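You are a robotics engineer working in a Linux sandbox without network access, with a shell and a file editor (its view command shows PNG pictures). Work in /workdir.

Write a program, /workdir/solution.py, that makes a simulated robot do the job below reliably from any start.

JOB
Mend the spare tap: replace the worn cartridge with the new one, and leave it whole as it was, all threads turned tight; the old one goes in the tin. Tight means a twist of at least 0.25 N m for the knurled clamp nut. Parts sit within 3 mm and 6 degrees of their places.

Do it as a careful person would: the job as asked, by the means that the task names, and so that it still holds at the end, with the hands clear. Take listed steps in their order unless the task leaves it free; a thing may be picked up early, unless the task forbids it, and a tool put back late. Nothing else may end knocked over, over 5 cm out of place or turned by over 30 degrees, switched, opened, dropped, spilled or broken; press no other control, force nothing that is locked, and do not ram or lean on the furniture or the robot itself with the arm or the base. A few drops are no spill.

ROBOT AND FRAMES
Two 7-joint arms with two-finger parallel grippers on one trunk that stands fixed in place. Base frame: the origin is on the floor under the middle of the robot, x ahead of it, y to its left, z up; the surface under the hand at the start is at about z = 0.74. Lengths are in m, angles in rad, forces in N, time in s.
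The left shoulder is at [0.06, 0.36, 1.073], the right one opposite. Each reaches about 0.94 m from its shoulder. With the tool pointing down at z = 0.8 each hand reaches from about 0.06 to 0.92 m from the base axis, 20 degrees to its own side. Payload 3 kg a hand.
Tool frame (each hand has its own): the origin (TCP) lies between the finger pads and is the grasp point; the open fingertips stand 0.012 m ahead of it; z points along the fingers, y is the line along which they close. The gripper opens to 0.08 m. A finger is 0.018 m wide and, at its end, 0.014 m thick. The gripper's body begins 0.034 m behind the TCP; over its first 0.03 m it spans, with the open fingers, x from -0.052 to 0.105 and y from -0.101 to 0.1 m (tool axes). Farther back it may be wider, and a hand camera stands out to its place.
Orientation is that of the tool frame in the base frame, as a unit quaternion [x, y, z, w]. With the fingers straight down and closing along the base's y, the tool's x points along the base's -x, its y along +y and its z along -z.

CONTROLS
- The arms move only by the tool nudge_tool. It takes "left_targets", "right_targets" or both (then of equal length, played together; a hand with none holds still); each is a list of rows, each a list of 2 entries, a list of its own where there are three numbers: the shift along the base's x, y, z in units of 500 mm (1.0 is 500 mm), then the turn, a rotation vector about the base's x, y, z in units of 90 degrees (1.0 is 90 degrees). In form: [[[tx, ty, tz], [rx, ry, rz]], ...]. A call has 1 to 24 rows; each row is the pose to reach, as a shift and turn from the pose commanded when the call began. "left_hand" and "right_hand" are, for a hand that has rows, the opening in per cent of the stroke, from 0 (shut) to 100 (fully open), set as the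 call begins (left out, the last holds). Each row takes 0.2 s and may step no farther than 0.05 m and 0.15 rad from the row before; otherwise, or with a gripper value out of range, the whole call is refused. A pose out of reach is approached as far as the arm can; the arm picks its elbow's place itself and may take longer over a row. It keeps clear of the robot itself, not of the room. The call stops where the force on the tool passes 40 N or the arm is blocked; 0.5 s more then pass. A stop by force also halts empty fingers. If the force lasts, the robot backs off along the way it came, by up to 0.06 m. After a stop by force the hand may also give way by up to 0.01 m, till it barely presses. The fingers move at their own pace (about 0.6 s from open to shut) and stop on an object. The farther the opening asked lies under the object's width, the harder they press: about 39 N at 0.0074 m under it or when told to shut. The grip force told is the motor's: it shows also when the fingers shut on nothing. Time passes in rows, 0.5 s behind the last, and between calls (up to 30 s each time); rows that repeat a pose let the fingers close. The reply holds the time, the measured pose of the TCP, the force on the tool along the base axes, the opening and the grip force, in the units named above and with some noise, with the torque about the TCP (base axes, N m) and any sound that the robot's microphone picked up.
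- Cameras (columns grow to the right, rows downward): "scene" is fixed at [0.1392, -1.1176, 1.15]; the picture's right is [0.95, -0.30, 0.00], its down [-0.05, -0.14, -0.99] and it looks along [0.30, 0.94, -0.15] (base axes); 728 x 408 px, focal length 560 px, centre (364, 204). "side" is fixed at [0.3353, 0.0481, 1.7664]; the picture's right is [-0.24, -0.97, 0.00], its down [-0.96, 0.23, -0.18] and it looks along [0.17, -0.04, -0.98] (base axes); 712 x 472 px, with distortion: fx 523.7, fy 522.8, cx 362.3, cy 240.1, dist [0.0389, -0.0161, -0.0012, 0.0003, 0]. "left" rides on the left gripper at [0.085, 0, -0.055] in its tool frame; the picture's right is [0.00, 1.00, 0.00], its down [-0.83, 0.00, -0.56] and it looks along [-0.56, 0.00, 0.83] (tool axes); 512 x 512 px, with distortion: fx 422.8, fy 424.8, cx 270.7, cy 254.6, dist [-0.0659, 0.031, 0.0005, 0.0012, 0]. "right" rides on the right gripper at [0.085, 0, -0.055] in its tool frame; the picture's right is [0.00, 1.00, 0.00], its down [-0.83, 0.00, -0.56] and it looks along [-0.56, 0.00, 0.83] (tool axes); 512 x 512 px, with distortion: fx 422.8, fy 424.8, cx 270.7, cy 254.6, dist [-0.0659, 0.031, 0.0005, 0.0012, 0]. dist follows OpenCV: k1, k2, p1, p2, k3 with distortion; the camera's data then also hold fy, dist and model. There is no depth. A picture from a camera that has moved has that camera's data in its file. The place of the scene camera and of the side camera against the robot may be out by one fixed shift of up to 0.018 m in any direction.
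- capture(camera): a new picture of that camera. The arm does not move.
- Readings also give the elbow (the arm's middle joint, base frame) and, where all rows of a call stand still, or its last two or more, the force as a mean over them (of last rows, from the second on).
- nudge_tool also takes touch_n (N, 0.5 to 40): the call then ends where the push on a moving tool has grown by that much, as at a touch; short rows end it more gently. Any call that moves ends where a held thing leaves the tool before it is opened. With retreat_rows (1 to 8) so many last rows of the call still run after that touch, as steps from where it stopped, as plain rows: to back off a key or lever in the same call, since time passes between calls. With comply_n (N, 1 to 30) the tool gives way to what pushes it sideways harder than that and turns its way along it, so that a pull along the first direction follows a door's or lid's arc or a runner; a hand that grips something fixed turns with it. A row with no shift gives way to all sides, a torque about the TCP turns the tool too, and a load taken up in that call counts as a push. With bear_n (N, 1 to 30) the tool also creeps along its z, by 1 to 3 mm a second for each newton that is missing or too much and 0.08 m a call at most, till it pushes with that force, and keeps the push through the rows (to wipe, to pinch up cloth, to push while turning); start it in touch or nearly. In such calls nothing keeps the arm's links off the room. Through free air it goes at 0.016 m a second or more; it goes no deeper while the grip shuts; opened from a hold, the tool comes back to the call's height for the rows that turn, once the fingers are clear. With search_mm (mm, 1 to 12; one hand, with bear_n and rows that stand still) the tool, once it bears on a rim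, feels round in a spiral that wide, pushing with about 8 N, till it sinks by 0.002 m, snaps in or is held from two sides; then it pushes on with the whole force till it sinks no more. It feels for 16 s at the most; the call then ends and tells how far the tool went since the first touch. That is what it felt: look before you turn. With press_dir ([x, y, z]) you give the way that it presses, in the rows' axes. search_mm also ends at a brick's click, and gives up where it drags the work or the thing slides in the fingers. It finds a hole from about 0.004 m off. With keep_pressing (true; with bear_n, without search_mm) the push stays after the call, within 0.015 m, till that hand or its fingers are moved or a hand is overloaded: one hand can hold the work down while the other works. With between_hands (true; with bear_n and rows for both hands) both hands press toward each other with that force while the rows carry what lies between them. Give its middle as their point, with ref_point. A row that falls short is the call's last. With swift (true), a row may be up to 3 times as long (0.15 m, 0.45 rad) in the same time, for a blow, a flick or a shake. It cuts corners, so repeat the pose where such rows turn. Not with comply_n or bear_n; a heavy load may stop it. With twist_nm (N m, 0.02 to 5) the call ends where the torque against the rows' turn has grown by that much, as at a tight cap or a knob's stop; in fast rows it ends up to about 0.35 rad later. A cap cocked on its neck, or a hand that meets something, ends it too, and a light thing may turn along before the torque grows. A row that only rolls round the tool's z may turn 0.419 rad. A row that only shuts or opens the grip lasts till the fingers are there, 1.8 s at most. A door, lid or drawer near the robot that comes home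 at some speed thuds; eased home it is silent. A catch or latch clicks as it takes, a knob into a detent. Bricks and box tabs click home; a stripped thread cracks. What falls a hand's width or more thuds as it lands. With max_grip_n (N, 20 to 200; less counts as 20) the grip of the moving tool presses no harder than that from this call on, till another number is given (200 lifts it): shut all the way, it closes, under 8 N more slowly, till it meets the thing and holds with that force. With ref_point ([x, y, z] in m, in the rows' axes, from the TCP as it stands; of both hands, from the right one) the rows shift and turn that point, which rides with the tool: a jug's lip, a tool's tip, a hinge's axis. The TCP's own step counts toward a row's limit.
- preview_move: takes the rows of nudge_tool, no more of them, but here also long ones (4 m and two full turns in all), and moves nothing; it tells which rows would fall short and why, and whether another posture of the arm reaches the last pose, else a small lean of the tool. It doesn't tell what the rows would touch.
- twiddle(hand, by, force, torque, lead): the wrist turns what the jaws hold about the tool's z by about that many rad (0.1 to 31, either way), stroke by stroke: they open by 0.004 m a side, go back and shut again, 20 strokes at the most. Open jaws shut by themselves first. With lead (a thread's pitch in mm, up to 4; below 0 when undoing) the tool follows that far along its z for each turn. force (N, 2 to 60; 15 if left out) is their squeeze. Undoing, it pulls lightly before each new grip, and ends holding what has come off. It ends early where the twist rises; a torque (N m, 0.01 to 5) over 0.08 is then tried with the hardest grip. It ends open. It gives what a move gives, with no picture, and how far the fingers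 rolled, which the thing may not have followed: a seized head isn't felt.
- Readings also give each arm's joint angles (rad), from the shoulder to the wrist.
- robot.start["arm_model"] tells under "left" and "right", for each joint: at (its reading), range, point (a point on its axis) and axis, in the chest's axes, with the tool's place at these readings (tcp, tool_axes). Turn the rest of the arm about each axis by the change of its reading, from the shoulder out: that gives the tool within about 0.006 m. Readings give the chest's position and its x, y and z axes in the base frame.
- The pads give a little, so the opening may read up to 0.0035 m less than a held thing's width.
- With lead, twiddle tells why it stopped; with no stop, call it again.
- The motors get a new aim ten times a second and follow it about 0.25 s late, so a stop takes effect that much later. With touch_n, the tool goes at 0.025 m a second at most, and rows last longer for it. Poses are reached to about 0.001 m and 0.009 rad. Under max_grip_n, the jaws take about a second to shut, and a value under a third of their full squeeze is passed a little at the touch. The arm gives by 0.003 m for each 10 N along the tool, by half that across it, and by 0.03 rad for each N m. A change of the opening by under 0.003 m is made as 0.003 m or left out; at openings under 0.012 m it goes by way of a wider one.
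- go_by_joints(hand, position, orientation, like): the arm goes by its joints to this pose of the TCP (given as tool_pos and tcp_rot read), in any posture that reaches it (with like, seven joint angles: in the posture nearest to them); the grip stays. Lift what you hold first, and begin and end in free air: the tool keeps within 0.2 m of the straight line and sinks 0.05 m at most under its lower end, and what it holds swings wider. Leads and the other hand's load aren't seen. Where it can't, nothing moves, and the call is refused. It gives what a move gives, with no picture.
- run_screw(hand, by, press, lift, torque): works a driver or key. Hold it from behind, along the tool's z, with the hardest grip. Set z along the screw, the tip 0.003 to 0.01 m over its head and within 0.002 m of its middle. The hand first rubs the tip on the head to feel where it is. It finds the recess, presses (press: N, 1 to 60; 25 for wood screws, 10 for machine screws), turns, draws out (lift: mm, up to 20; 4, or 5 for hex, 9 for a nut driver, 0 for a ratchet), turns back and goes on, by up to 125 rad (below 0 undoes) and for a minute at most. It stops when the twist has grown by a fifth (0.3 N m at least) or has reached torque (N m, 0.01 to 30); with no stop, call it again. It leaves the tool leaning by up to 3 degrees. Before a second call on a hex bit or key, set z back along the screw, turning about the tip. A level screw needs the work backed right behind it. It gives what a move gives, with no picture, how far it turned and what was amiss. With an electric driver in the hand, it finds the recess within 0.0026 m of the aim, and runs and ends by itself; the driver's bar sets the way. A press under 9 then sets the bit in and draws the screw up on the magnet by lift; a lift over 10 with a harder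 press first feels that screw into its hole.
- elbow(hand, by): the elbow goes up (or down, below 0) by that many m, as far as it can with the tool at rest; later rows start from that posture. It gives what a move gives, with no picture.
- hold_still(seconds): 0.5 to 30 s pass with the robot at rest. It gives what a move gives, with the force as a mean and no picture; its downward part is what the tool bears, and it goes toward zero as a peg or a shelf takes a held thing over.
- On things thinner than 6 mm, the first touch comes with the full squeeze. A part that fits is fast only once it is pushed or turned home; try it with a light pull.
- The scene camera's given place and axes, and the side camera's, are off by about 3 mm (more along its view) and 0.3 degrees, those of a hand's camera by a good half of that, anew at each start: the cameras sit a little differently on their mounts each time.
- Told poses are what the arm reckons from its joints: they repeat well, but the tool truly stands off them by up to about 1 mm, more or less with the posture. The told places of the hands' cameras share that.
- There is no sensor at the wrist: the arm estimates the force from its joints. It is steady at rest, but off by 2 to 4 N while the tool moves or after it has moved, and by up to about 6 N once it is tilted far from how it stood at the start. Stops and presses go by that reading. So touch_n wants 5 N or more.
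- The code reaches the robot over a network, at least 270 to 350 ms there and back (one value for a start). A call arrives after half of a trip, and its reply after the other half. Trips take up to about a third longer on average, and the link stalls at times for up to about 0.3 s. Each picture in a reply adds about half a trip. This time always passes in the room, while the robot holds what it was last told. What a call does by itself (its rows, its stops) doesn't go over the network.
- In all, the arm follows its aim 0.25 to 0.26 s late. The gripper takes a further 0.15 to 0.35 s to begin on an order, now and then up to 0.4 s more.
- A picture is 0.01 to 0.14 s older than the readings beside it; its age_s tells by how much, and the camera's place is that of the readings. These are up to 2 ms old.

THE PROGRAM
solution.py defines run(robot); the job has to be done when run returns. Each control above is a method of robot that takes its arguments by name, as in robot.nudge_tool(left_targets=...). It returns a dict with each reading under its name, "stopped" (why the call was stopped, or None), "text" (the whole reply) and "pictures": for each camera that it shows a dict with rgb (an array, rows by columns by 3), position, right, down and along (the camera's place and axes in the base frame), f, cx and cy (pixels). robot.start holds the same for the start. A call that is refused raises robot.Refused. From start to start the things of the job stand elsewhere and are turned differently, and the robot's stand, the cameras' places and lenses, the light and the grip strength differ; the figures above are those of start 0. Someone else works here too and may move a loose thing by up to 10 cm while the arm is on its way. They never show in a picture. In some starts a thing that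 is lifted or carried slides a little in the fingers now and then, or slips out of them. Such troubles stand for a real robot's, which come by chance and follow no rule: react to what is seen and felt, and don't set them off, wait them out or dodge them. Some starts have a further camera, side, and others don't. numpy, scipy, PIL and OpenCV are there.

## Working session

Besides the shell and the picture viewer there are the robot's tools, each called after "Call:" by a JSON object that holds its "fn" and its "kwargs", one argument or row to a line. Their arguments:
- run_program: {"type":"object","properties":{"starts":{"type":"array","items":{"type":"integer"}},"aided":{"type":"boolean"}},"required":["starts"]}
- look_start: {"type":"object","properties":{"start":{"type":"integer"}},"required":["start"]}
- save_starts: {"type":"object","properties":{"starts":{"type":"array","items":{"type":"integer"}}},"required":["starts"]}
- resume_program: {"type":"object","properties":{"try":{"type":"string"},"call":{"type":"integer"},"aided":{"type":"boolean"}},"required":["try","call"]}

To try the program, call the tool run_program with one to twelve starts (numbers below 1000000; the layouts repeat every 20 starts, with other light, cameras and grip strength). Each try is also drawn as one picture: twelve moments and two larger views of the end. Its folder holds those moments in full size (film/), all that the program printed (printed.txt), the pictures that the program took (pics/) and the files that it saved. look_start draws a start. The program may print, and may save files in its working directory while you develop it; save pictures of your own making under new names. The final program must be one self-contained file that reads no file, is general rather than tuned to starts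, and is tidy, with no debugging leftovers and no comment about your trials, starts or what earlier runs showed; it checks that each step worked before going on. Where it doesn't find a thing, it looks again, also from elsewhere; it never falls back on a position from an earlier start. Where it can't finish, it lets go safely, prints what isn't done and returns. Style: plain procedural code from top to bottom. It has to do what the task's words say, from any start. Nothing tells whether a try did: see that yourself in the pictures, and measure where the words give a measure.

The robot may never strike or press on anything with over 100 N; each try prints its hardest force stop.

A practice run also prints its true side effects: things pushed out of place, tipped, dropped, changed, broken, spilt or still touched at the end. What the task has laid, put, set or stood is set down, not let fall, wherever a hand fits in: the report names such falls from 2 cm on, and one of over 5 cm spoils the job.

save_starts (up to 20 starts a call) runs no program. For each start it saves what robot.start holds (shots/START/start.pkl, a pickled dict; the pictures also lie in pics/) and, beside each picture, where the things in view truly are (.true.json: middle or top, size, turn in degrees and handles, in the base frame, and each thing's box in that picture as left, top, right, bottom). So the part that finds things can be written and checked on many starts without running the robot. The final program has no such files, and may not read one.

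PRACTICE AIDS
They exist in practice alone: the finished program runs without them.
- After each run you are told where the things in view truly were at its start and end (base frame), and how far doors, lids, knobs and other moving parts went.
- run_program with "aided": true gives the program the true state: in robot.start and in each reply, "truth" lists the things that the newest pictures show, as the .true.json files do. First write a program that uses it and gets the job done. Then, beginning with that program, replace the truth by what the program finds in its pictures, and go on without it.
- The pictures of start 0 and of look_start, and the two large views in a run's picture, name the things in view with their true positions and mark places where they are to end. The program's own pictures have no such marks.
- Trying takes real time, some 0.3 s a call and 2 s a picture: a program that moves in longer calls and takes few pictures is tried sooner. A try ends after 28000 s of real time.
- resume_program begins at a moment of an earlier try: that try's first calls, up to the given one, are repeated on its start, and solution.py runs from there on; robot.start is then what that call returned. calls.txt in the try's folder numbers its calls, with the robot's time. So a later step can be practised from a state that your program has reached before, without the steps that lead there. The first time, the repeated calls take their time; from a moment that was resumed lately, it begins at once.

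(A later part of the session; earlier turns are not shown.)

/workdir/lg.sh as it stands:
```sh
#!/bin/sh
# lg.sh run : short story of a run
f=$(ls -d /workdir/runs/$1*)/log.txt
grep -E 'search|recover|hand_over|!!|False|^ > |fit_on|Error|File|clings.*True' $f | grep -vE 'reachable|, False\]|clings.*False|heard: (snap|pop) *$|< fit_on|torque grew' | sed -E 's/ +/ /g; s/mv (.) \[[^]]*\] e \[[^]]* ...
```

```bash
cd /workdir; sed -n 800,1150p dev/main.py
```

```text
        if support(placed(whole, tap), far + close) < SURE:
            raise GiveUp('the tap does not look as it should')
        views += far
    WHERE['tap'] = tap
    WHERE.update({name: tap @ frame(UP * SEAT[name]) for name in ('worn', 'nut', 'dome', 'lever')})
    if not track('lever', close):
        search('lever')
    STATE['lever yaw'] = heading(WHERE['lever'])
    for name in ('new', 'tin'):
        found = best_poses(name, postures(name)[:1 if name == 'new' else None], likely(name, spots_near(tap[:3, 3], 0.32), views), views, 3)
        if found and found[0][0] > SURE:
            WHERE[name] = found[0][1]
        else:
            search(name, views)
    map_bench(views)


# ---------------------------------------------------------------- choosing grips and places

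def crowding(points, shape, floor=TABLE):
    """A cost for how near the points come to the shape and to unknown things, low or tall; infinite if they touch."""
    gaps = np.array([distance([piece], points).min() for piece in shape] + [points[:, 2].min() - floor])
    if gaps.min() < 0.001:
        return np.inf
    aside, height = room(points), points[:, 2] - TABLE
    low, tall = (aside + 0.25 * height).min(), np.maximum(aside, height - 0.125).min()
    return (np.maximum(0, 1 - gaps / 0.02) ** 2).sum() + 0.5 * np.clip(1 - low / 0.025, 0, 2) ** 2 + 0.5 * np.clip(1 - tall / 0.015, 0, 2)


def repeats(tool, tried):
    """A cost for how like the tool's pose is to those of the states that were tried in vain."""
    return sum((tool[:3, 1] @ tool_pose(state)[:3, 1]) ** 4 for state in tried if norm(tool[:3, 3] - state[:3]) < 0.04)


def strain(hand, pose):
    """The hand's state for a tool pose, and a cost for how awkward it is."""
    centre = mid_yaw(hand, pose[:3, 3])
    state = state_of(pose, centre)
    reach = norm(from_shoulder(hand, pose[:3, 3] - 0.2 * pose[:3, 2]))
    if abs(state[5] - centre) > 2.4 or reach > REACH + 0.06:
        return state, np.inf
    wrist = (state[5] - centre + SIDE[hand] * 0.6) / np.pi
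    return state, 0.3 * wrist ** 2 + 0.5 * norm(state[3:5]) + reach + 5 * max(0, reach - 0.68)


def grasp(name, spin, pitch):
    """The tool's pose in the part's frame and the width that it meets; at pitch 0 it comes from the part's top."""
    if name in CARTRIDGES:
        height, width = (GRIP[name], STEM) if abs(pitch) < 0.9 else (0.022, 2 * RADIUS[name])
    elif name == 'lever' and abs(np.cos(spin)) < 0.1:
        height, width = 0.005, 2 * RADIUS[name]
    else:
        height, width = HEIGHT[name] / 2 + (GRIP[name] - HEIGHT[name] / 2) * np.cos(pitch), 2 * RADIUS[name]
    return frame(UP * height) @ turned(spin, pitch) @ DOWN, width


def spins(name):
    return [base + extra for base in (0, 180) for extra in (0, 17, -17, 34, -34)] if name == 'lever' else range(0, 360, 15)


def opening_for(width, narrow=False):
    return min(0.08, width + 0.01 if narrow else max(width + PLAY, 0.03))


def ranked(options, limit=np.inf):
    """Those of the (cost, hand, state, ...) options that cost less than the limit, the cheapest first."""
    return sorted((option for option in options if option[0] < limit), key=lambda option: option[0])


def first_reachable(options, length, alone=True):
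    """The first of the options that its hand can approach from so far back."""
    for option in islice(options, 25):
        _, hand, state, *_ = option
        if reachable(use(hand) if alone else hand, backed(state, length), state):
            return option
    return None


def grips(name, pose):
    """Grips across the part's axis, each as the tool's pose, the width that it meets, and a cost."""
    if name != 'lever':
        pose = frame(pose[:3, 3]) @ turned(np.arctan2(pose[1, 2], pose[0, 2]), angle_between(UP, pose[:3, 2]))
    pitches = {'lever': (-15, 0, 15, 30, 45), 'new': range(-135, 46, 15), 'worn': range(-135, 136, 15)}.get(name, range(-15, 91, 15))
    angles = [(spin, pitch) for spin in spins(name) for pitch in (*pitches, 165, 180, 195, 210, 225)]
    for spin, pitch in np.radians(angles + [(90, 75), (-90, 75)] * (name == 'lever')):
        hold, width = grasp(name, spin, pitch)
        cost = 1.5 * (abs(np.sin(pitch)) > 0.1) + 0.3 * abs(np.sin(pitch)) * (pitch < 0)
        if name == 'lever':
            cost += 0.4 * (np.cos(spin) * np.cos(pitch) < 0) + (0.5 if np.cos(pitch) > 0 else -3) * abs(np.sin(spin))
        if (pose @ hold)[2, 2] < -0.62:
            for shallow in (0, 0.005) if abs(np.sin(pitch)) > 0.6 else (0,):
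                yield pose @ hold @ frame(-UP * shallow), width, cost + 40 * shallow


def pinches(name, pose):
    """Grips on any two opposite spots of the part, good enough to carry it into the open."""
    grid = np.mgrid[-85:30:2.5, -30:30:2.5, 0:73:2.5].reshape(3, -1).T / 1000
    skin = apply(pose, grid[np.abs(distance(SHAPE[name], grid)) < 0.0013])
    x, y = pose[:2, 0 if name == 'lever' else 2]
    for yaw, lean, rise in product(np.radians(range(0, 360, 15)) + np.arctan2(y, x), np.radians([-45, -30, -15, 0, 12, 24]), (0, 0.006)):
        for along in np.arange(-0.078, 0.08, 0.006):
            tool = frame(middle(name, pose) + UP * rise, UP * yaw) @ frame((along, 0, 0), (0, lean, 0)) @ DOWN
            across, closing, depth = ((skin - tool[:3, 3]) @ tool[:3, :3]).T
            on_pads = closing[(np.abs(across) < 0.008) & (np.abs(depth) < 0.011)]
            between = closing[(np.abs(across) < 0.013) & (depth < 0.016)]
            if len(on_pads) > 10 and np.ptp(between) < min(np.ptp(on_pads) + 0.005, 0.074):
                slant = np.ptp(between) - np.ptp(on_pads)
                yield tool @ frame((0, (between.max() + between.min()) / 2, 0)), np.ptp(between), 3 + 100 * slant + 10 * abs(along) + 40 * rise


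def hindrance(name, pose, tool, opening):
    """A cost for what is in the way of the hand, of its camera's view, and of the part as it is drawn out and lifted."""
    shape, points, back = others(), apply(tool, hand_points(opening)), -0.04 * tool[:3, 2]
    cost = crowding(points, shape)
    if cost < np.inf:
        cost = max(cost, crowding(points + 0.6 * back, shape))
        load = np.vstack([points, rim_points(name, pose)])[::3] + back
        cost += 8 * any(distance(others(name), load + UP * rise).min() < -0.002 for rise in (0, 0.02, 0.04))
        sight = np.linspace(apply(tool, EYE), middle(name, pose), 20)
        cost += 0.8 * np.clip(1 - distance(others(name), sight[:15]).min() / 0.015, 0, 1)
    return cost


def plan_grasp(name, tried):
    """The best grip on the part as it lies: the hand, its state, the opening, the part's width, and whether it is a mere pinch."""
    options = []
    for pinched, candidates in ((False, grips), (True, pinches)):
        for tool, width, cost in candidates(name, WHERE[name]):
            opening = opening_for(width, pinched)
            cost += hindrance(name, WHERE[name], tool, opening) + repeats(tool, tried)
            for hand in SIDE:
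                state, awkward = strain(hand, tool)
                options.append((cost + awkward + 0.05 * (norm(AIM[hand] - IDLE[hand]) < 0.05), hand, state, opening, width, pinched))
        option = first_reachable(ranked(options, np.inf if pinched else 10 - 2 * len(tried)), 0.04)
        if option:
            return option[1:]
    raise GiveUp(f'there is no room to grip the {LABEL[name]} where it lies')


def pitch_in_hand(hand):
    x, _, z = HELD[hand]['grip'][:3, 2]
    return np.arctan2(x, -z)


def free_spots(name, near):
    """Places on the bench that are well away from everything, best first."""
    tap = WHERE['tap'][:3, 3]
    spots = spots_near(tap, 0.2, step=0.01)
    gap = np.min([distance(others(), spots + UP * z) for z in (0.005, 0.025, 0.05, 0.07)] + [room(spots) - 0.015], 0)
    score = np.minimum(gap, 0.085) - 0.1 * norm((spots - near)[:, :2]) - (norm(spots - tap) > 0.2) - (gap < RADIUS[name] + 0.008)
    score -= in_tin(spots)
    return [(20 * (score.max() - score[i]), spots[i]) for i in np.argsort(-score)[:40:2] if score[i] > -0.5]


def in_tin(points):
    return (np.abs(apply(np.linalg.inv(WHERE['tin']), points)[..., :2]) < [0.052, 0.042]).all(-1)


def bound_for_tin(held):
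    return held['name'] == 'worn' and not held['pinched']


def release_opening(held):
    return opening_for(held['width'], held['pinched'] or bound_for_tin(held))


def easy_to_grip(name, pose):
    return any(min(strain(hand, tool)[1] for hand in SIDE) + hindrance(name, pose, tool, opening_for(width)) < 4
               for tool, width, _ in grips(name, pose))


def plan_set_down(hand, tried):
    """The hand's state that rests the held part in the tin or on the bench: as upright as can be, or as it lay if only pinched."""
    held, pitch = HELD[hand], pitch_in_hand(hand)
    name = held['name']
    period = np.pi / 2 if name == 'worn' else np.pi
    lean = np.clip(pitch - period * np.round(pitch / period * 0.95), -0.82, 0.82) if abs(pitch) < 2 else wrap(pitch - np.pi)
    leans = [held['lean'] if held['pinched'] else lean * (abs(lean) > 0.03)]
    if bound_for_tin(held):
        leans += [-0.35, 0, 0.2]
        spots = [(50 * np.hypot(x, y), apply(WHERE['tin'], np.array([x, y, 0.004]))) for x in (-0.012, 0, 0.012) for y in (-0.006, 0, 0.006)]
    else:
        spots = free_spots(name, AIM[hand][:3])
    shape, points, options = others(), hand_points(release_opening(held)), []
    for yaw, lean in product(np.radians(range(0, 360, 15)) + heading(WHERE['tin']), leans):
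        tool = turned(yaw, lean) @ DOWN
        part, gripper = rim_points(name, tool @ held['grip']), apply(tool, points)
        foot = np.array([*middle(name, tool @ held['grip'])[:2], min(part[:, 2].min(), gripper[:, 2].min() - 0.002)])
        for cost, spot in spots:
            state, awkward = strain(hand, frame(spot - foot) @ tool)
            if awkward < np.inf:
                cost += crowding(gripper + spot - foot, shape) + crowding(part + spot - foot, shape, 0) + 5 * (lean != leans[0])
                if name == 'lever':
                    gap = np.minimum(distance(shape, part + spot - foot), room(part + spot - foot)).min()
                    cost += 20 * max(0, 0.05 - gap)
                options.append((cost + awkward + repeats(tool_pose(state), tried), hand, state))
    options = ranked(options)
    handy = (option for option in options[:200] if held['pinched'] and easy_to_grip(name, tool_pose(option[2]) @ held['grip']))
    option = first_reachable(chain(handy, options), 0.02)
    return option and option[2]


# ---------------------------------------------------------------- handling

def close_on(hand, name, width, pinched=False):
    """Shut the fingers; whether they met something of the width expected, or in a pinch anything at all."""
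    met = grip(hand, 0, 22 if name == 'dome' else 100)
    return met > 0.002 if pinched else abs(met - width + 0.001) < 0.003


def take_hold(hand, name, pinched=False):
    tool = measured(hand)
    HELD[hand] = dict(name=name, grip=np.linalg.inv(tool) @ WHERE.pop(name), width=reading(hand, 'grip_width'),
                      pinched=pinched, lean=np.arcsin(tool[2, 0]))


def reach_for(name):
    """Bring a hand to the part and shut it; returns the hand, and whether it only pinches the part."""
    tried = []
    for _ in range(7):
        hand, goal, opening, width, pinched = plan_grasp(name, tried)
        hold = np.linalg.inv(WHERE[name]) @ tool_pose(goal)
        back = apply(np.linalg.inv(tool_pose(goal)), rim_points(name, WHERE[name]))[:, 2].min()
        missed = travel(hand, backed(goal, 0.026 - back), opening) or not track(name, [look(hand)])
        if not missed:
            exact = state_of(WHERE[name] @ hold, goal[5])
            if norm(exact[:3] - goal[:3]) > 0.006:
                continue
            move(hand, shifted(AIM[hand], exact[:3] - goal[:3], exact[5] - goal[5]))
            missed = lower(hand, exact) or not track(name, [look(hand)])
        if not missed:
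            seen = (WHERE[name] @ hold)[:3, 3]
            missed = norm(seen - exact[:3]) > 0.004
        if not missed:
            creep(hand, seen, 0.0008)
            if close_on(hand, name, width, pinched):
                return hand, pinched
            grip(hand, opening)
        move(hand, backed(AIM[hand], 0.04), 0.01)
        tried.append(goal)
        search(name)
    raise GiveUp(f'the {LABEL[name]} could not be gripped')


def wind_back(hand, yaw):
    """Take a new grip on the nut, on the tap's axis and so far round from the middle of the wrist's range."""
    tap = WHERE['tap'][:3, 3]
    grip(hand, 2 * RADIUS['nut'] + 0.012)
    move(hand, np.array([*tap[:2], AIM[hand][2], 0, 0, mid_yaw(hand, tap) + yaw]), turn=0.38)
    grip(hand, 0, 200)


def turn_nut(hand, angle, turn, **limits):
    """Turn the gripped nut, following its thread; returns why the turn ended early, or None."""
    before = AIM[hand][5]
    why = move(hand, shifted(AIM[hand], UP * PITCH * angle / (2 * np.pi), angle), turn=turn, **limits)
    height = WHERE['nut'][2, 3] + PITCH * (AIM[hand][5] - before) / (2 * np.pi)
    WHERE['nut'] = WHERE['tap'] @ frame(UP * (np.clip(height - TABLE, SEAT['nut'], SEAT['nut'] + 0.0047)))
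    return why


def comes_free(hand):
    """Pull lightly; whether what the hand grips comes along."""
    start, height = AIM[hand], measured(hand)[2, 3]
    move(hand, shifted(start, UP * 0.004), 0.002, rest=2)
    if measured(hand)[2, 3] > height + 0.0025:
        WHERE['nut'] = frame(UP * (measured(hand)[2, 3] - height)) @ WHERE['nut']
        return True
    move(hand, start)
    return False


def unscrew(hand):
    for _ in range(10):
        if WHERE['nut'][2, 3] > TABLE + SEAT['nut'] + 0.003 and comes_free(hand):
            return
        wind_back(hand, -STROKE / 2)
        turn_nut(hand, STROKE, 0.38)
    raise GiveUp('the clamp nut does not come off its thread')


def pick_up(name):
    """Grip the part and draw it clear of what it sits on; returns the hand."""
    for _ in range(3):
        hand, pinched = reach_for(name)
        if name == 'nut' and on_tap(name):
            unscrew(hand)
        take_hold(hand, name, pinched)
        if not move(hand, backed(AIM[hand], 0.04), 0.005):
            look_in_hand(hand)
            return hand
        let_go(hand)
        search(name)
    raise GiveUp(f'the {LABEL[name]} is stuck')


def clings(hand, name):
    """Whether the part has gone along with one of the opened fingers."""
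    view = look(hand)
    tool = view['tool']
    poses = [fit(SHAPE[name], frame(tool[:3, 1] * aside) @ WHERE[name], [view], (0.002, 0.002, 0.002, 0.02, 0.02, 0), 0.002, others(name))
             for aside in (0, PLAY / 2, -PLAY / 2)]
    pose = max(poses, key=lambda pose: evidence(name, pose, [view]))
    return evidence(name, pose, [view]) > SURE and abs((pose - WHERE[name])[:3, 3] @ tool[:3, 1]) > 0.004


def let_go(hand, length=0.05):
    """Open the fingers and draw them back from the part."""
    held = HELD.pop(hand)
    name = held['name']
    WHERE[name] = levelled(name, measured(hand) @ held['grip'])
    for _ in range(4):
        grip(hand, release_opening(held))
        if name != 'dome' or held['pinched'] or abs(WHERE[name][2, 2]) < 0.99 or not clings(hand, name):
            break
        grip(hand, held['width'] - 0.005, 20)
    move(hand, backed(AIM[hand], length), 0.01, rest=1)


def set_down(hand):
    """Stand the held part on a free place of the bench, or put the worn cartridge in the tin."""
    name, to_tin, tried = HELD[hand]['name'], bound_for_tin(HELD[hand]), []
    for _ in range(4):
        goal = plan_set_down(hand, tried)
        if goal is None:
            raise GiveUp(f'there is no place in reach to put the {LABEL[name]}')
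        blocked = travel(hand, shifted(goal, UP * (0.036 if to_tin else 0.02)))
        view, pose = look_in_hand(hand)
        if to_tin and not blocked:
            tin = WHERE['tin']
            blocked = not track('tin', [past_load(view)]) or norm((WHERE['tin'] - tin)[:3, 3]) > 0.008
        if not blocked:
            floor = TABLE + 0.004 * to_tin
            touched = lower(hand, shifted(AIM[hand], UP * (floor - 0.005 - rim_points(name, pose)[:, 2].min())), 0.003, 7)
            pose = look_in_hand(hand)[1]
            if rim_points(name, pose)[:, 2].min() < floor + 0.004 or touched and not HELD[hand]['seen']:
                let_go(hand)
                confirm(name, hand)
                return
        move(hand, shifted(AIM[hand], UP * 0.03), 0.01)
        tried.append(goal)
        if to_tin:
            search('tin')
        else:
            for other in [other for other in LABEL if other in WHERE and WHERE[other][2, 3] < TABLE + 0.04]:
                if not track(other, orbit(hand, WHERE[other][:3, 3], 0.27, 2)):
                    search(other)
    raise GiveUp(f'the {LABEL[name]} could not be set down')


def hand_over(giver):
```

```bash
cd /workdir; sed -n 1150,1470p dev/main.py
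```

```text
def hand_over(giver):
    """Pass the held part to the other hand, which takes it by its top; returns the hand that then holds it."""
    name, taker = HELD[giver]['name'], OTHER[giver]
    lying = frame((0.42, -0.04 * SIDE[giver], 1.04), (-SIDE[giver] * np.pi / 2, 0, 0)) @ frame(-UP * HEIGHT[name] / 2)
    tools = [lying @ turned(spin) @ np.linalg.inv(HELD[giver]['grip']) for spin in np.radians(np.arange(0, 360, 15))]
    states = [state_of(tool, 0.0) for tool in tools]
    option = first_reachable(ranked((norm(state[3:5]) + 0.3 * abs(state[5] - SIDE[giver] * 0.8), giver, state) for state in states), 0)
    if not option or travel(giver, option[2]):
        return giver
    pose = look_in_hand(giver)[1]
    shape = placed([block(*box) for box in hand_boxes(HELD[giver]['width'])], measured(giver))
    options = []
    for spin in np.radians(spins(name)):
        hold, width = grasp(name, spin, 0)
        state = state_of(pose @ hold, 0.0)
        gap = distance(shape, apply(pose @ hold, hand_points(width))).min()
        options.append((abs(state[5] - SIDE[taker] * 0.4) - 600 * min(gap, 0.012) if gap > -0.001 else np.inf, taker, state))
    option = first_reachable(ranked(options), 0.1, alone=False)
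    if not option:
        return giver
    goal = option[2]
    travel(taker, backed(goal, 0.1), opening_for(width))
    move(taker, backed(goal, 0.045), 0.02, rest=1)
    view = look(taker)
    seen = fit(SHAPE[name], pose, [view], (0.002, 0.002, 0.002, 0.02, 0.02, 0.02), 0.003, shape)
    if lower(taker, shifted(goal, middle(name, seen) - middle(name, pose)), force=14) or not close_on(taker, name, width):
        grip(taker, opening_for(width))
        move(taker, backed(goal, 0.1), 0.02)
        return giver
    opening = opening_for(HELD.pop(giver)['width'])
    WHERE[name] = seen
    take_hold(taker, name)
    grip(giver, opening)
    move(giver, backed(AIM[giver], 0.11), 0.015)
    look_in_hand(use(taker))
    return taker


def hangs_well(hand):
    """Whether the held part was seen to hang straight below the hand, and deep enough in its fingers."""
    held = HELD[hand]
    aside, _, below = held['grip'][:3, 3]
    return held['seen'] and abs(pitch_in_hand(hand)) < 0.1 and abs(aside) < 0.008 and below < GRIP[held['name']] + 0.01


def fetch(name):
    """Get the part into a hand so that it hangs well; returns the hand."""
    for _ in range(7):
        hand = pick_up(name)
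        if not HELD[hand]['pinched']:
            if abs(pitch_in_hand(hand)) > (1.2 if name == 'new' else 2.8):
                hand = hand_over(hand)
            if hangs_well(hand):
                return hand
        set_down(hand)
    raise GiveUp(f'the {LABEL[name]} could not be stood upright')


def put_on(hand):
    """Lower the held part onto its place on the tap and let it go; false if it would not go on."""
    name = HELD[hand]['name']
    tap, held = WHERE['tap'][:3, 3], HELD[hand]
    centre, lean = mid_yaw(hand, tap), pitch_in_hand(hand)
    yaw = np.clip(AIM[hand][5], centre - 2, centre + 2)
    if name == 'lever':
        yaw = centre + wrap(STATE['lever yaw'] - heading(DOWN @ held['grip']) - centre)
    tool = turned(yaw, lean * (abs(lean) > 0.025)) @ DOWN
    if travel(use(hand), state_of(frame(tap + UP * ENTRY[name] - (tool @ held['grip'])[:3, 3]) @ tool, yaw)):
        return False
    seat = TABLE + SEAT[name] + 0.0045 * (name == 'nut')
    for _ in range(4):
        for _ in range(4):
            view, pose = look_in_hand(hand)
            if not held['seen'] or pose[2, 2] < np.cos(0.08):
                return False
            miss = (tap_seen([past_load(view)]) - pose)[:3, 3] * [1, 1, 0]
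            twist = wrap(STATE['lever yaw'] - heading(pose)) * (name == 'lever')
            if norm(miss) < 0.0005 and abs(twist) < 0.02:
                break
            move(hand, shifted(AIM[hand], miss, twist), rest=1)
        for _ in range(2):
            lower(hand, shifted(AIM[hand], UP * (seat - 0.004 - pose[2, 3])), 0.003)
            pose = look_in_hand(hand)[1]
            if pose[2, 3] < seat + 0.003:
                let_go(hand)
                WHERE[name] = frame((*tap[:2], seat), UP * heading(pose))
                return True
            move(hand, shifted(AIM[hand], -UP * 0.004), 0.002, rest=1)
            pose = measured(hand) @ held['grip']
        move(hand, shifted(AIM[hand], UP * (TABLE + ENTRY[name] + 0.002 - pose[2, 3])), 0.005, rest=1)
    return False


def cartridge_offset(views):
    """How far the new cartridge's stem stands off the tap's axis, or None if it is not seen seated there."""
    tap = tap_seen(views, ('new',))
    pose = fit(CARTRIDGE, tap @ frame(UP * SEAT['new']), views, (0.001, 0.001, 0.001, 0.002, 0.002, 0), 0.0012, others('new'))
    if evidence('new', pose, views) < SURE or abs((pose - tap)[2, 3] - SEAT['new']) > 0.0025:
        return None
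    return (apply(pose, UP * 0.055) - apply(tap, UP * 0.12)) * [1, 1, 0]


def pinch_to_middle(hand, yaw):
    """Shift the loose cartridge to the middle of its bore, in the one direction in which the fingers close at this yaw."""
    goal = np.array([*WHERE['tap'][:2, 3], TABLE + SEAT['new'] + GRIP['new'], 0, 0, yaw])
    if travel(hand, goal, 0.022):
        return
    closing, target = tool_pose(goal)[:3, 1], goal[:3]
    for attempt in range(6):
        view = look(hand)
        offset = cartridge_offset([view])
        if offset is None or abs(offset @ closing) < 0.00013:
            return
        target = target - 0.8 * offset if attempt else tap_seen([view], ('new',))[:3, 3]
        for _ in range(12):
            miss = (target - measured(hand)[:3, 3]) @ closing
            if abs(miss) < 0.0001:
                break
            move(hand, shifted(AIM[hand], 0.6 * miss * closing), rest=1)
        grip(hand, 0, 20)
        grip(hand, 0.022)


def centre_cartridge():
    """Stand the loose cartridge in the middle of its bore, where the lever will fit it; false if it is not seated there."""
    tap = WHERE['tap'][:3, 3]
    hand = nearest_hand(tap)
    for _ in range(3):
        offset = cartridge_offset(orbit(hand, tap, 0.165))
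        if offset is None or norm(offset) < 0.00025:
            return offset is not None
        for side in (1, -1):
            pinch_to_middle(hand, mid_yaw(hand, tap) + side * np.pi / 4)
    return True


def tighten(hand):
    """Twist the nut on in small steps, gripping anew where the pads slip; whether it was felt to bear the twist."""
    for _ in range(5):
        wind_back(hand, 0)
        twists = [0]
        while len(twists) < 9 and max(twists) < 1.5 * TIGHT:
            turn_nut(hand, -0.04, 0.02, rest=3)
            twists.append(reading(hand, 'ft_torque')[2])
        grip(hand, opening_for(2 * RADIUS['nut']))
        if max(twists) - reading(hand, 'ft_torque')[2] > TIGHT:
            return True
    return False


def screw_on():
    """Turn the nut down its thread till it is tight; whether it is, and seated."""
    hand = reach_for('nut')[0]
    move(hand, shifted(AIM[hand], -UP * 0.0015))
    for _ in range(9):
        wind_back(hand, STROKE / 2)
        left = WHERE['nut'][2, 3] - TABLE - SEAT['nut']
        why = turn_nut(hand, -STROKE, 0.08 if left < 0.0013 else 0.2, twist_nm=TIGHT)
        tight = ('torque grew' in str(why) or left < 0.0001) and tighten(hand)
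        if tight:
            break
    grip(hand, opening_for(2 * RADIUS['nut']))
    move(hand, backed(AIM[hand], 0.045), 0.01)
    views = orbit(hand, WHERE['tap'][:3, 3], 0.165, 3)
    tap = tap_seen(views, ('nut',))
    pose = fit(SHAPE['nut'], WHERE['nut'], views, (0.001, 0.001, 0.003, 0.03, 0.03, 0), 0.002, others('nut'))
    height = (pose - tap)[2, 3]
    WHERE['nut'] = WHERE['tap'] @ frame(UP * height)
    return tight and evidence('nut', pose, views) > SURE and height < SEAT['nut'] + 0.0015


def clamp():
    """Tighten the nut on a cartridge that stands in the middle."""
    tap = WHERE['tap'][:3, 3]
    for attempt in range(4):
        if not screw_on():
            return False
        offset = cartridge_offset(orbit(nearest_hand(tap), tap, 0.165))
        if attempt == 3 or offset is not None and norm(offset) < 0.0004:
            break
        hand = reach_for('nut')[0]
        wind_back(hand, -STROKE / 2)
        turn_nut(hand, STROKE / 2, 0.2)
        grip(hand, opening_for(2 * RADIUS['nut']))
        centre_cartridge()
    return True


def press_home(name):
    """Push the dome or the lever down with the fingertips till it snaps; whether it did and sits as it should."""
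    tap = WHERE['tap'][:3, 3]
    hand, top = use(nearest_hand(tap)), TABLE + SEAT[name] + HEIGHT[name] + 0.012
    above = np.array([*tap[:2], top + 0.02, 0, 0, heading(WHERE['tap'])])
    above[5] = np.clip(above[5], mid_yaw(hand, tap) - 2, mid_yaw(hand, tap) + 2)
    travel(hand, above, 0.012 if name == 'lever' else 0.028)
    for _ in range(2):
        lower(hand, altered(AIM[hand], z=top - 0.011), 0.0015, 28)
        move(hand, altered(AIM[hand], z=top + 0.02), 0.005, rest=1)
        if STATE['snapped']:
            break
    grip(hand, 0.08)
    views = orbit(hand, tap, 0.19, 3)
    pose = fit(SHAPE[name], WHERE[name], views, (0.001, 0.001, 0.002, 0.05, 0.05, 0.1 * (name == 'lever')), 0.002, others(name))
    if evidence(name, pose, views) < SURE:
        search(name)
        return False
    WHERE[name] = levelled(name, pose)
    twist = wrap(heading(pose) - STATE['lever yaw']) * (name == 'lever')
    return STATE['snapped'] and pose[2, 3] < TABLE + SEAT[name] + 0.002 and pose[2, 2] > np.cos(0.045) and abs(twist) < 0.06


# ---------------------------------------------------------------- the job

def out_of_the_way(name):
    points = rim_points(name, WHERE[name])
    low = points[:, 2].min() < TABLE + 0.008
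    if name == 'worn':
        return low and in_tin(middle(name, WHERE[name]))
    return low and distance(others(name), points).min() > 0.005 and not in_tin(points).any()


def lay_aside(name):
    """Take the part off the tap and put it on the bench, or the worn cartridge in the tin."""
    for _ in range(8):
        if out_of_the_way(name):
            return
        try:
            set_down(pick_up(name))
        except Dropped as lost:
            recover(*lost.args)
    raise GiveUp(f'the {LABEL[name]} could not be put aside')


def fit_on(name):
    """Put the part on the tap and make it fast."""
    fasten = {'new': centre_cartridge, 'nut': clamp}.get(name, lambda: press_home(name))
    ready = False
    for _ in range(8):
        try:
            if not ready:
                hand = fetch(name)
                STATE['snapped'] = False
                if not put_on(hand):
                    set_down(hand)
                    continue
            if fasten():
                return
            ready = False
            search(name)
        except Dropped as lost:
            recover(*lost.args)
            ready = name != 'lever' and on_tap(name)
    raise GiveUp(f'the {LABEL[name]} could not be made fast')


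def check_tin(name):
    """See that the worn cartridge is still in the tin, and put it back if not."""
    place = WHERE['tin'][:3, 3]
    views = orbit(nearest_hand(place), place, 0.22, 3)
    for thing in ('tin', name):
        if not track(thing, views):
            search(thing)
    lay_aside(name)


def recover(name):
    """After a part has slipped from the fingers: lift the hands clear and find it."""
    for hand in SIDE:
        if norm(AIM[hand][3:5]) > 1 and AIM[hand][2] > TABLE + 0.25:
            move(hand, backed(AIM[hand], 0.1), 0.02)
    for hand in SIDE:
        if norm(AIM[hand] - IDLE[hand]) > 0.05:
            move(hand, altered(AIM[hand], z=max(AIM[hand][2], TABLE + 0.3)), 0.03)
            grip(hand, 0.08)
    search(name)


def withdraw():
    """Put down what the hands hold, and take them out of the way."""
    for hand in SIDE:
        try:
            if hand in HELD:
                set_down(hand)
        except (Dropped, GiveUp):
            if hand in HELD:
                lower(hand, altered(AIM[hand], z=TABLE))
                let_go(hand)
    for hand in sorted(SIDE, key=lambda hand: -norm(AIM[hand] - IDLE[hand])):
        grip(hand, max(reading(hand, 'grip_width'), min(0.08, reading(hand, 'grip_width') + PLAY)))
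        travel(hand, IDLE[hand])


def run(robot):
    for table in (STATE, HELD, WHERE):
        table.clear()
    STATE.update(robot=robot, reply=robot.start, snapped=False)
    for hand in SIDE:
        AIM[hand], MOUNT[hand] = state_of(measured(hand), 0.0), np.eye(4)
    steps = [(f'take off the {LABEL[name]}', lay_aside, name) for name in ('lever', 'dome', 'nut')]
    steps += [('put the worn cartridge in the tin', lay_aside, 'worn')]
    steps += [(f'fit the {LABEL[name]}', fit_on, name) for name in ('new', 'nut', 'dome', 'lever')]
    steps += [('see that the worn cartridge is in the tin', check_tin, 'worn')]
    try:
        survey()
        while steps:
            _, action, name = steps[0]
            action(name)
            steps.pop(0)
        print('The tap is mended, and the worn cartridge is in the tin.')
    except (GiveUp, Dropped, robot.Refused) as trouble:
        print(f'Stopped: {trouble}. Not done: {", ".join(step[0] for step in steps)}.')
    try:
        withdraw()
    except (GiveUp, Dropped, robot.Refused) as trouble:
        print(f'The hands could not be taken out of the way: {trouble}.')
```

```bash
cd /workdir; cat dev/dbg.py | head -120; for s in 5 7; do echo == $s; ./lg.sh 029_start$s 200 30; done; tail -3 runs/029_start5/printed.txt
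```

```text
# ======== debugging add-on
import pickle, time, traceback
np.set_printoptions(suppress=True, precision=4, linewidth=200)
_N = {'lever': 'spare tap lever', 'dome': 'dome cover', 'nut': 'knurled clamp nut', 'worn': 'worn cartridge', 'new': 'new cartridge', 'tin': 'tin'}
_D = dict(n=0, truth={}, depth=0, log=open('log.txt', 'w'))
def _p(*a): print('  ' * _D['depth'], *a, file=_D['log'], flush=True)
def _pose(P): return '%s tilt %.1f yaw %.1f' % (np.round(P[:3, 3], 4), np.degrees(angle_between(UP, P[:3, 2])), np.degrees(heading(P)))
def _true(name):
    t = _D['truth'].get(_N.get(name))
    return '' if not t else 'TRUE %s foot %.3f tilt %s yaw %s' % (t['centre'], t['foot_top_z'][0], t['tilt'], t['yaw'] + 90)
def _fmt(x):
    if isinstance(x, np.ndarray): return _pose(x) if x.shape == (4, 4) else str(np.round(x, 4)) if x.size < 8 else 'arr%s' % (x.shape,)
    if isinstance(x, dict): return 'v%s' % x.get('n', '')
    if isinstance(x, (list, tuple)): return '[' + ', '.join(_fmt(y) for y in x[:6]) + (' ..%d' % len(x) if len(x) > 6 else '') + ']'
    if isinstance(x, float): return '%.4f' % x
    return str(x)
def _wrap(name, enter=True, after=None):
    f = globals()[name]
    def g(*a, **k):
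        if enter: _p('>', name, *[_fmt(x) for x in a], 't=%.0f' % STATE['reply']['time_s'])
        _D['depth'] += enter; t = time.process_time()
        try: r = f(*a, **k)
        except Exception as e:
            _p('!! %s in %s: %s' % (type(e).__name__, name, e)); raise
        finally: _D['depth'] -= enter
        _p('<' if enter else '=', name, *([] if enter else [_fmt(x) for x in a[:1]]), '->', _fmt(r), after(a, r) if after else '', 'cpu %.1f' % (time.process_time() - t) if time.process_time() - t > 1 else '')
        return r
    globals()[name] = g
_move = move
def move(hand, goal, *a, **k):
    try: return _move(hand, goal, *a, **k)
    finally:
        r = STATE['reply']; e = state_of(measured(hand), AIM[hand][5]) - AIM[hand]
        extra = [l for l in r['text'].split('\n') if not l.startswith(('left_', 'right_', 'time_s', 'chest', 'stops so far')) and 'joints allow' not in l and 'as was asked' not in l]
        _p('mv', hand[0], np.round(AIM[hand], 4), 'e', np.round(e[:3] * 1000, 1), np.round(np.degrees(e[3:]), 1), 'F', r[hand + '_force'], 'Tz', r[hand + '_ft_torque'][2], 'w', r[hand + '_grip_width'], 'j7', r[hand + '_joint angles'][6], *(['!!'] + [x[:110] for x in extra] if extra else []))
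def look(hand):
    r = STATE['robot'].capture(camera=hand); pic = r['pictures'][hand]
    for t in r.get('truth', []): _D['truth'][t['name']] = t
    _D['n'] += 1
    v = make_view(pic, hand, measured(hand), reading(hand, 'grip_width')); v['n'] = _D['n']
    pickle.dump(dict(pic=dict(pic, rgb=None), png=cv2.imencode('.png', pic['rgb'])[1], truth=r.get('truth', []), hand=hand, tool=measured(hand), w=reading(hand, 'grip_width'),
                     WHERE=WHERE, HELD=HELD, MOUNT=MOUNT, AIM=AIM, t=STATE['reply']['time_s'], extra={k: STATE[k] for k in STATE if k not in ('robot', 'reply', 'map')}), open('v%03d.pkl' % _D['n'], 'wb'))
    return v
_merit = evidence
def evidence(name, pose, views):
    _D['merit'] = m = _merit(name, pose, views); _D['merits'] = _D.get('merits', [])[-3:] + [round(float(m), 2)]
    return m
_map = map_bench
def map_bench(views):
    _map(views); pickle.dump(STATE['map'], open('map.pkl', 'wb'))
    for h in SIDE: _p('MOUNT', h, np.round(MOUNT[h][:3, 3] * 1000, 1), np.round(np.degrees(Rot.from_matrix(MOUNT[h][:3, :3]).as_rotvec()), 2))
    for n in WHERE: _p(n, _pose(WHERE[n]), _true(n))
for _n in 'survey lay_aside check_tin fit_on recover pick_up reach_for unscrew set_down hand_over fetch put_on centre_cartridge pinch_to_middle tighten screw_on clamp press_home withdraw let_go'.split(): _wrap(_n)
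_wrap('search', after=lambda a, r: '%s %s' % (_pose(WHERE[a[0]]), _true(a[0])))
_wrap('track', False, lambda a, r: 'v%d merit %.2f %s %s' % (_D['n'], _D['merit'], _pose(WHERE[a[0]]), _true(a[0])))
_wrap('look_in_hand', False, lambda a, r: 'seen %s merit %s grip %s pitch %.1f %s' % (HELD[a[0]]['seen'], _D['merits'], np.round(HELD[a[0]]['grip'][:3, 3] * 1000, 1), np.degrees(pitch_in_hand(a[0])), _true(HELD[a[0]]['name'])))
for _n in 'best_poses plan_grasp plan_set_down tap_seen clings reachable'.split(): _wrap(_n, False)
_wrap('cartridge_offset', False, lambda a, r: 'merit %.2f off %s lat %s' % (_D['merit'], None if r is None else np.round(r[:2] * 1000, 2), None if r is None else np.round(r @ a[0][0]['tool'][:3, 1] * 1000, 2)))
_run = run
def run(robot):
    try: _run(robot)
    except Exception:
        _p(traceback.format_exc()); print(traceback.format_exc()[-900:])
== 5
 > survey t=0
 > lay_aside lever t=56
 > lay_aside dome t=104
 > lay_aside nut t=144
 > lay_aside worn t=240
 > pick_up new t=280
 > recover new t=322
 > search new t=326
 < search -> None [0.4402 0.1473 0.7582] tilt 91.1 yaw 91.6 TRUE [0.439, 0.111, 0.758] foot 0.733 tilt 90 yaw -90.0 cpu 4.3
 < recover -> None cpu 4.3
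 > fit_on new t=352
 = look_in_hand left -> [v54, [0.4384 0.148 0.7979] tilt 91.1 yaw 87.3] seen False merit [0.25, 0.21, 0.46, 0.39] grip [ 7.2 36.3 5.9] pitch -125.4 TRUE [0.439, 0.112, 0.797] foot 0.772 tilt 90 yaw -9
 = look_in_hand left -> [v55, [ 0.4011 -0.0654 0.7784] tilt 91.3 yaw -71.6] seen False merit [0.25, 0.21, 0.46, 0.39] grip [ 7.2 36.3 5.9] pitch -125.4 TRUE [0.393, -0.03, 0.778] foot 0.753 tilt 90 ya
 = look_in_hand left -> [v56, [ 0.4016 -0.0655 0.7582] tilt 91.3 yaw -71.6] seen False merit [0.25, 0.21, 0.46, 0.39] grip [ 7.2 36.3 5.9] pitch -125.4 TRUE [0.393, -0.03, 0.757] foot 0.733 tilt 90 ya
 = look_in_hand right -> [v60, [ 0.393 -0.0656 0.7977] tilt 91.0 yaw -72.1] seen False merit [0.39, 0.44, 0.66, 0.59] grip [21.6 -0.2 5.3] pitch -89.5 TRUE [0.386, -0.031, 0.797] foot 0.775 tilt 90 ya
 > hand_over right t=427
 = look_in_hand right -> [v61, [ 0.4194 -0.0765 1.04 ] tilt 90.1 yaw -33.7] seen False merit [0.39, 0.44, 0.66, 0.59] grip [21.6 -0.2 5.3] pitch -89.5 TRUE [0.419, -0.041, 1.039] foot 1.018 tilt 89 ya
 < hand_over -> left 
 > pick_up nut t=663
 = track nut -> False v89 merit 0.02 [0.4035 0.0822 0.7402] tilt 0.1 yaw -64.3 TRUE [0.395, 0.177, 0.753] foot 0.740 tilt 0 yaw 5.0 
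 > search nut t=680
 < search -> None [0.3958 0.1775 0.74 ] tilt 0.0 yaw -0.0 TRUE [0.395, 0.177, 0.753] foot 0.740 tilt 0 yaw 5.0 cpu 2.6
 > hand_over left t=724
 < hand_over -> right 
 > set_down right t=753
 !! GiveUp in set_down: there is no place in reach to put the clamp nut
 > withdraw t=753
 !! GiveUp in set_down: there is no place in reach to put the clamp nut
 mv r F [-3.5, 7.0, -1.4] Tz -0.46 w 0.0488 j7 -0.677 !! stopped in row 23 (right hand): the force on the tool passed its limit at 40 N (the readings are from after th
== 7
 > survey t=0
 > lay_aside lever t=54
 > lay_aside dome t=101
 > lay_aside nut t=138
 > lay_aside worn t=242
 > pick_up new t=277
 > recover new t=321
 > search new t=324
 < search -> None [ 0.4403 -0.0114 0.7582] tilt 91.1 yaw -149.7 TRUE [0.468, 0.011, 0.758] foot 0.734 tilt 90 yaw 218.0 cpu 3.1
 < recover -> None cpu 3.1
 > fit_on new t=345
 = look_in_hand right -> [v54, [ 0.4405 -0.0106 0.798 ] tilt 91.0 yaw -150.7] seen False merit [0.18, 0.27, 0.6, 0.55] grip [21.6 -0.5 5.1] pitch -89.7 TRUE [0.468, 0.011, 0.798] foot 0.774 tilt 90 ya
 > hand_over right t=372
 = look_in_hand right -> [v55, [ 0.4198 -0.0764 1.0395] tilt 90.2 yaw -48.9] seen False merit [0.18, 0.27, 0.6, 0.55] grip [21.6 -0.5 5.1] pitch -89.7 TRUE [0.42, -0.041, 1.04] foot 1.016 tilt 89 yaw 
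 < hand_over -> left 
 > pick_up nut t=683
 > recover nut t=725
 > search nut t=728
 < search -> None [ 0.5207 -0.0351 0.74 ] tilt 0.0 yaw -0.0 TRUE [0.521, -0.036, 0.753] foot 0.740 tilt 0 yaw 178.0 cpu 2.7
 < recover -> None cpu 2.7
 > fit_on nut t=747
 > search nut t=771
 < search -> None [ 0.5315 -0.0307 0.74 ] tilt 0.0 yaw -0.0 TRUE [0.532, -0.031, 0.753] foot 0.740 tilt 0 yaw 182.0 cpu 2.8
 !! GiveUp in plan_grasp: there is no room to grip the clamp nut where it lies
 !! GiveUp in reach_for: there is no room to grip the clamp nut where it lies
 !! GiveUp in pick_up: there is no room to grip the clamp nut where it lies
 !! GiveUp in fetch: there is no room to grip the clamp nut where it lies
 !! GiveUp in fit_on: there is no room to grip the clamp nut where it lies
 > withdraw t=791
spoiled new [0.4402 0.1473 0.7582] tilt 91.1 yaw 91.6 TRUE [0.439, 0.111, 0.758] foot 0.733 tilt 90 yaw -90.0
spoil nut flip
Stopped: there is no place in reach to put the clamp nut. Not done: fit the clamp nut, fit the dome cover, fit the lever, see that the worn cartridge is in the tin.
```

```bash
cd /workdir; cat dev/scen.py | head -80
```

```text
# ======== scenario add-on (practice only): leave parts in odd poses before they are fitted
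_fit_on, _lay = fit_on, lay_aside
def _rng():
    if 'rng' not in _D: _D['rng'] = np.random.default_rng(int(abs(sum(STATE['robot'].start['left_joint angles']) * 1e3 + STATE['robot'].start['right_tool_pos'][0] * 1e4)) + SALT)
    return _D['rng']
def _spoil(name, mode):
    rng = _rng()
    _p('SPOIL', name, mode); print('spoil', name, mode)
    real_spins = spins
    if name == 'lever' and mode == 'flip': globals()['spins'] = lambda n: [34, -34, 146, 214]
    try: hand = pick_up(name)
    finally: globals()['spins'] = real_spins
    if mode == 'flip':
        flip = frame(UP * HEIGHT[name]) @ turned(0, 0, np.pi)
        HELD[hand]['grip'] = HELD[hand]['grip'] @ flip
        real = globals()['look_in_hand']
        globals()['look_in_hand'] = lambda h: (None, measured(h) @ HELD[h]['grip'])
        realfit = globals()['fit']; globals()['fit'] = lambda shape, pose, *a, **k: realfit(shape, pose @ flip, *a, **k) @ flip
        try: hand = hand_over(hand)
        finally: globals()['look_in_hand'] = real; globals()['fit'] = realfit
        HELD[hand]['grip'] = HELD[hand]['grip'] @ flip
        look_in_hand(hand)
        set_down(hand)
    else:
        tap = WHERE['tap'][:3, 3]
        for _ in range(2000):
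            spot = tap + [rng.uniform(-0.11, 0.08), rng.uniform(-0.12, 0.12), 0]
            a = rng.uniform(0, 2 * np.pi); lean = rng.uniform(0.9, 1.3)
            tool = frame(spot + UP * 0.085) @ turned(a, -lean) @ DOWN
            state, cost = strain(hand, tool)
            pts = np.vstack([hand_points(0.08), rim_points(name, HELD[hand]['grip'])])
            if cost < np.inf and distance(others(), apply(tool, pts)).min() > 0.012 and apply(tool, pts)[:, 2].min() > TABLE + 0.01 and room(apply(tool, pts)).min() > 0 \
                    and distance(others(), middle(name, tool @ HELD[hand]['grip'])[None] * [1, 1, 0] + UP * (TABLE + 0.02)).min() > CLEAR and reachable(hand, state): break
        travel(hand, state)
        HELD.pop(hand); WHERE[name] = frame(spot)
        grip(hand, 0.08); move(hand, AIM[hand], rest=6)
        recover(name)
    _p('SPOILED', name, _pose(WHERE[name]), _true(name)); print('spoiled', name, _pose(WHERE[name]), _true(name))
def fit_on(name):
    mode = _rng().choice(MODES[name])
    if mode:
        try: _spoil(name, mode)
        except Dropped as lost: recover(*lost.args)
    _fit_on(name)
def lay_aside(name):
    if name == 'worn' and 'worn' not in _D:
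        _D['worn'] = 1
        mode = _rng().choice(MODES[name])
        if mode:
            try: _spoil(name, mode)
            except Dropped as lost: recover(*lost.args)
    _lay(name)
SALT = 2
CLEAR = 0.03
MODES = {'worn': ['drop', ''], 'new': ['drop'], 'nut': ['flip', 'drop'], 'dome': ['flip', 'drop'], 'lever': ['flip', 'drop']}
```

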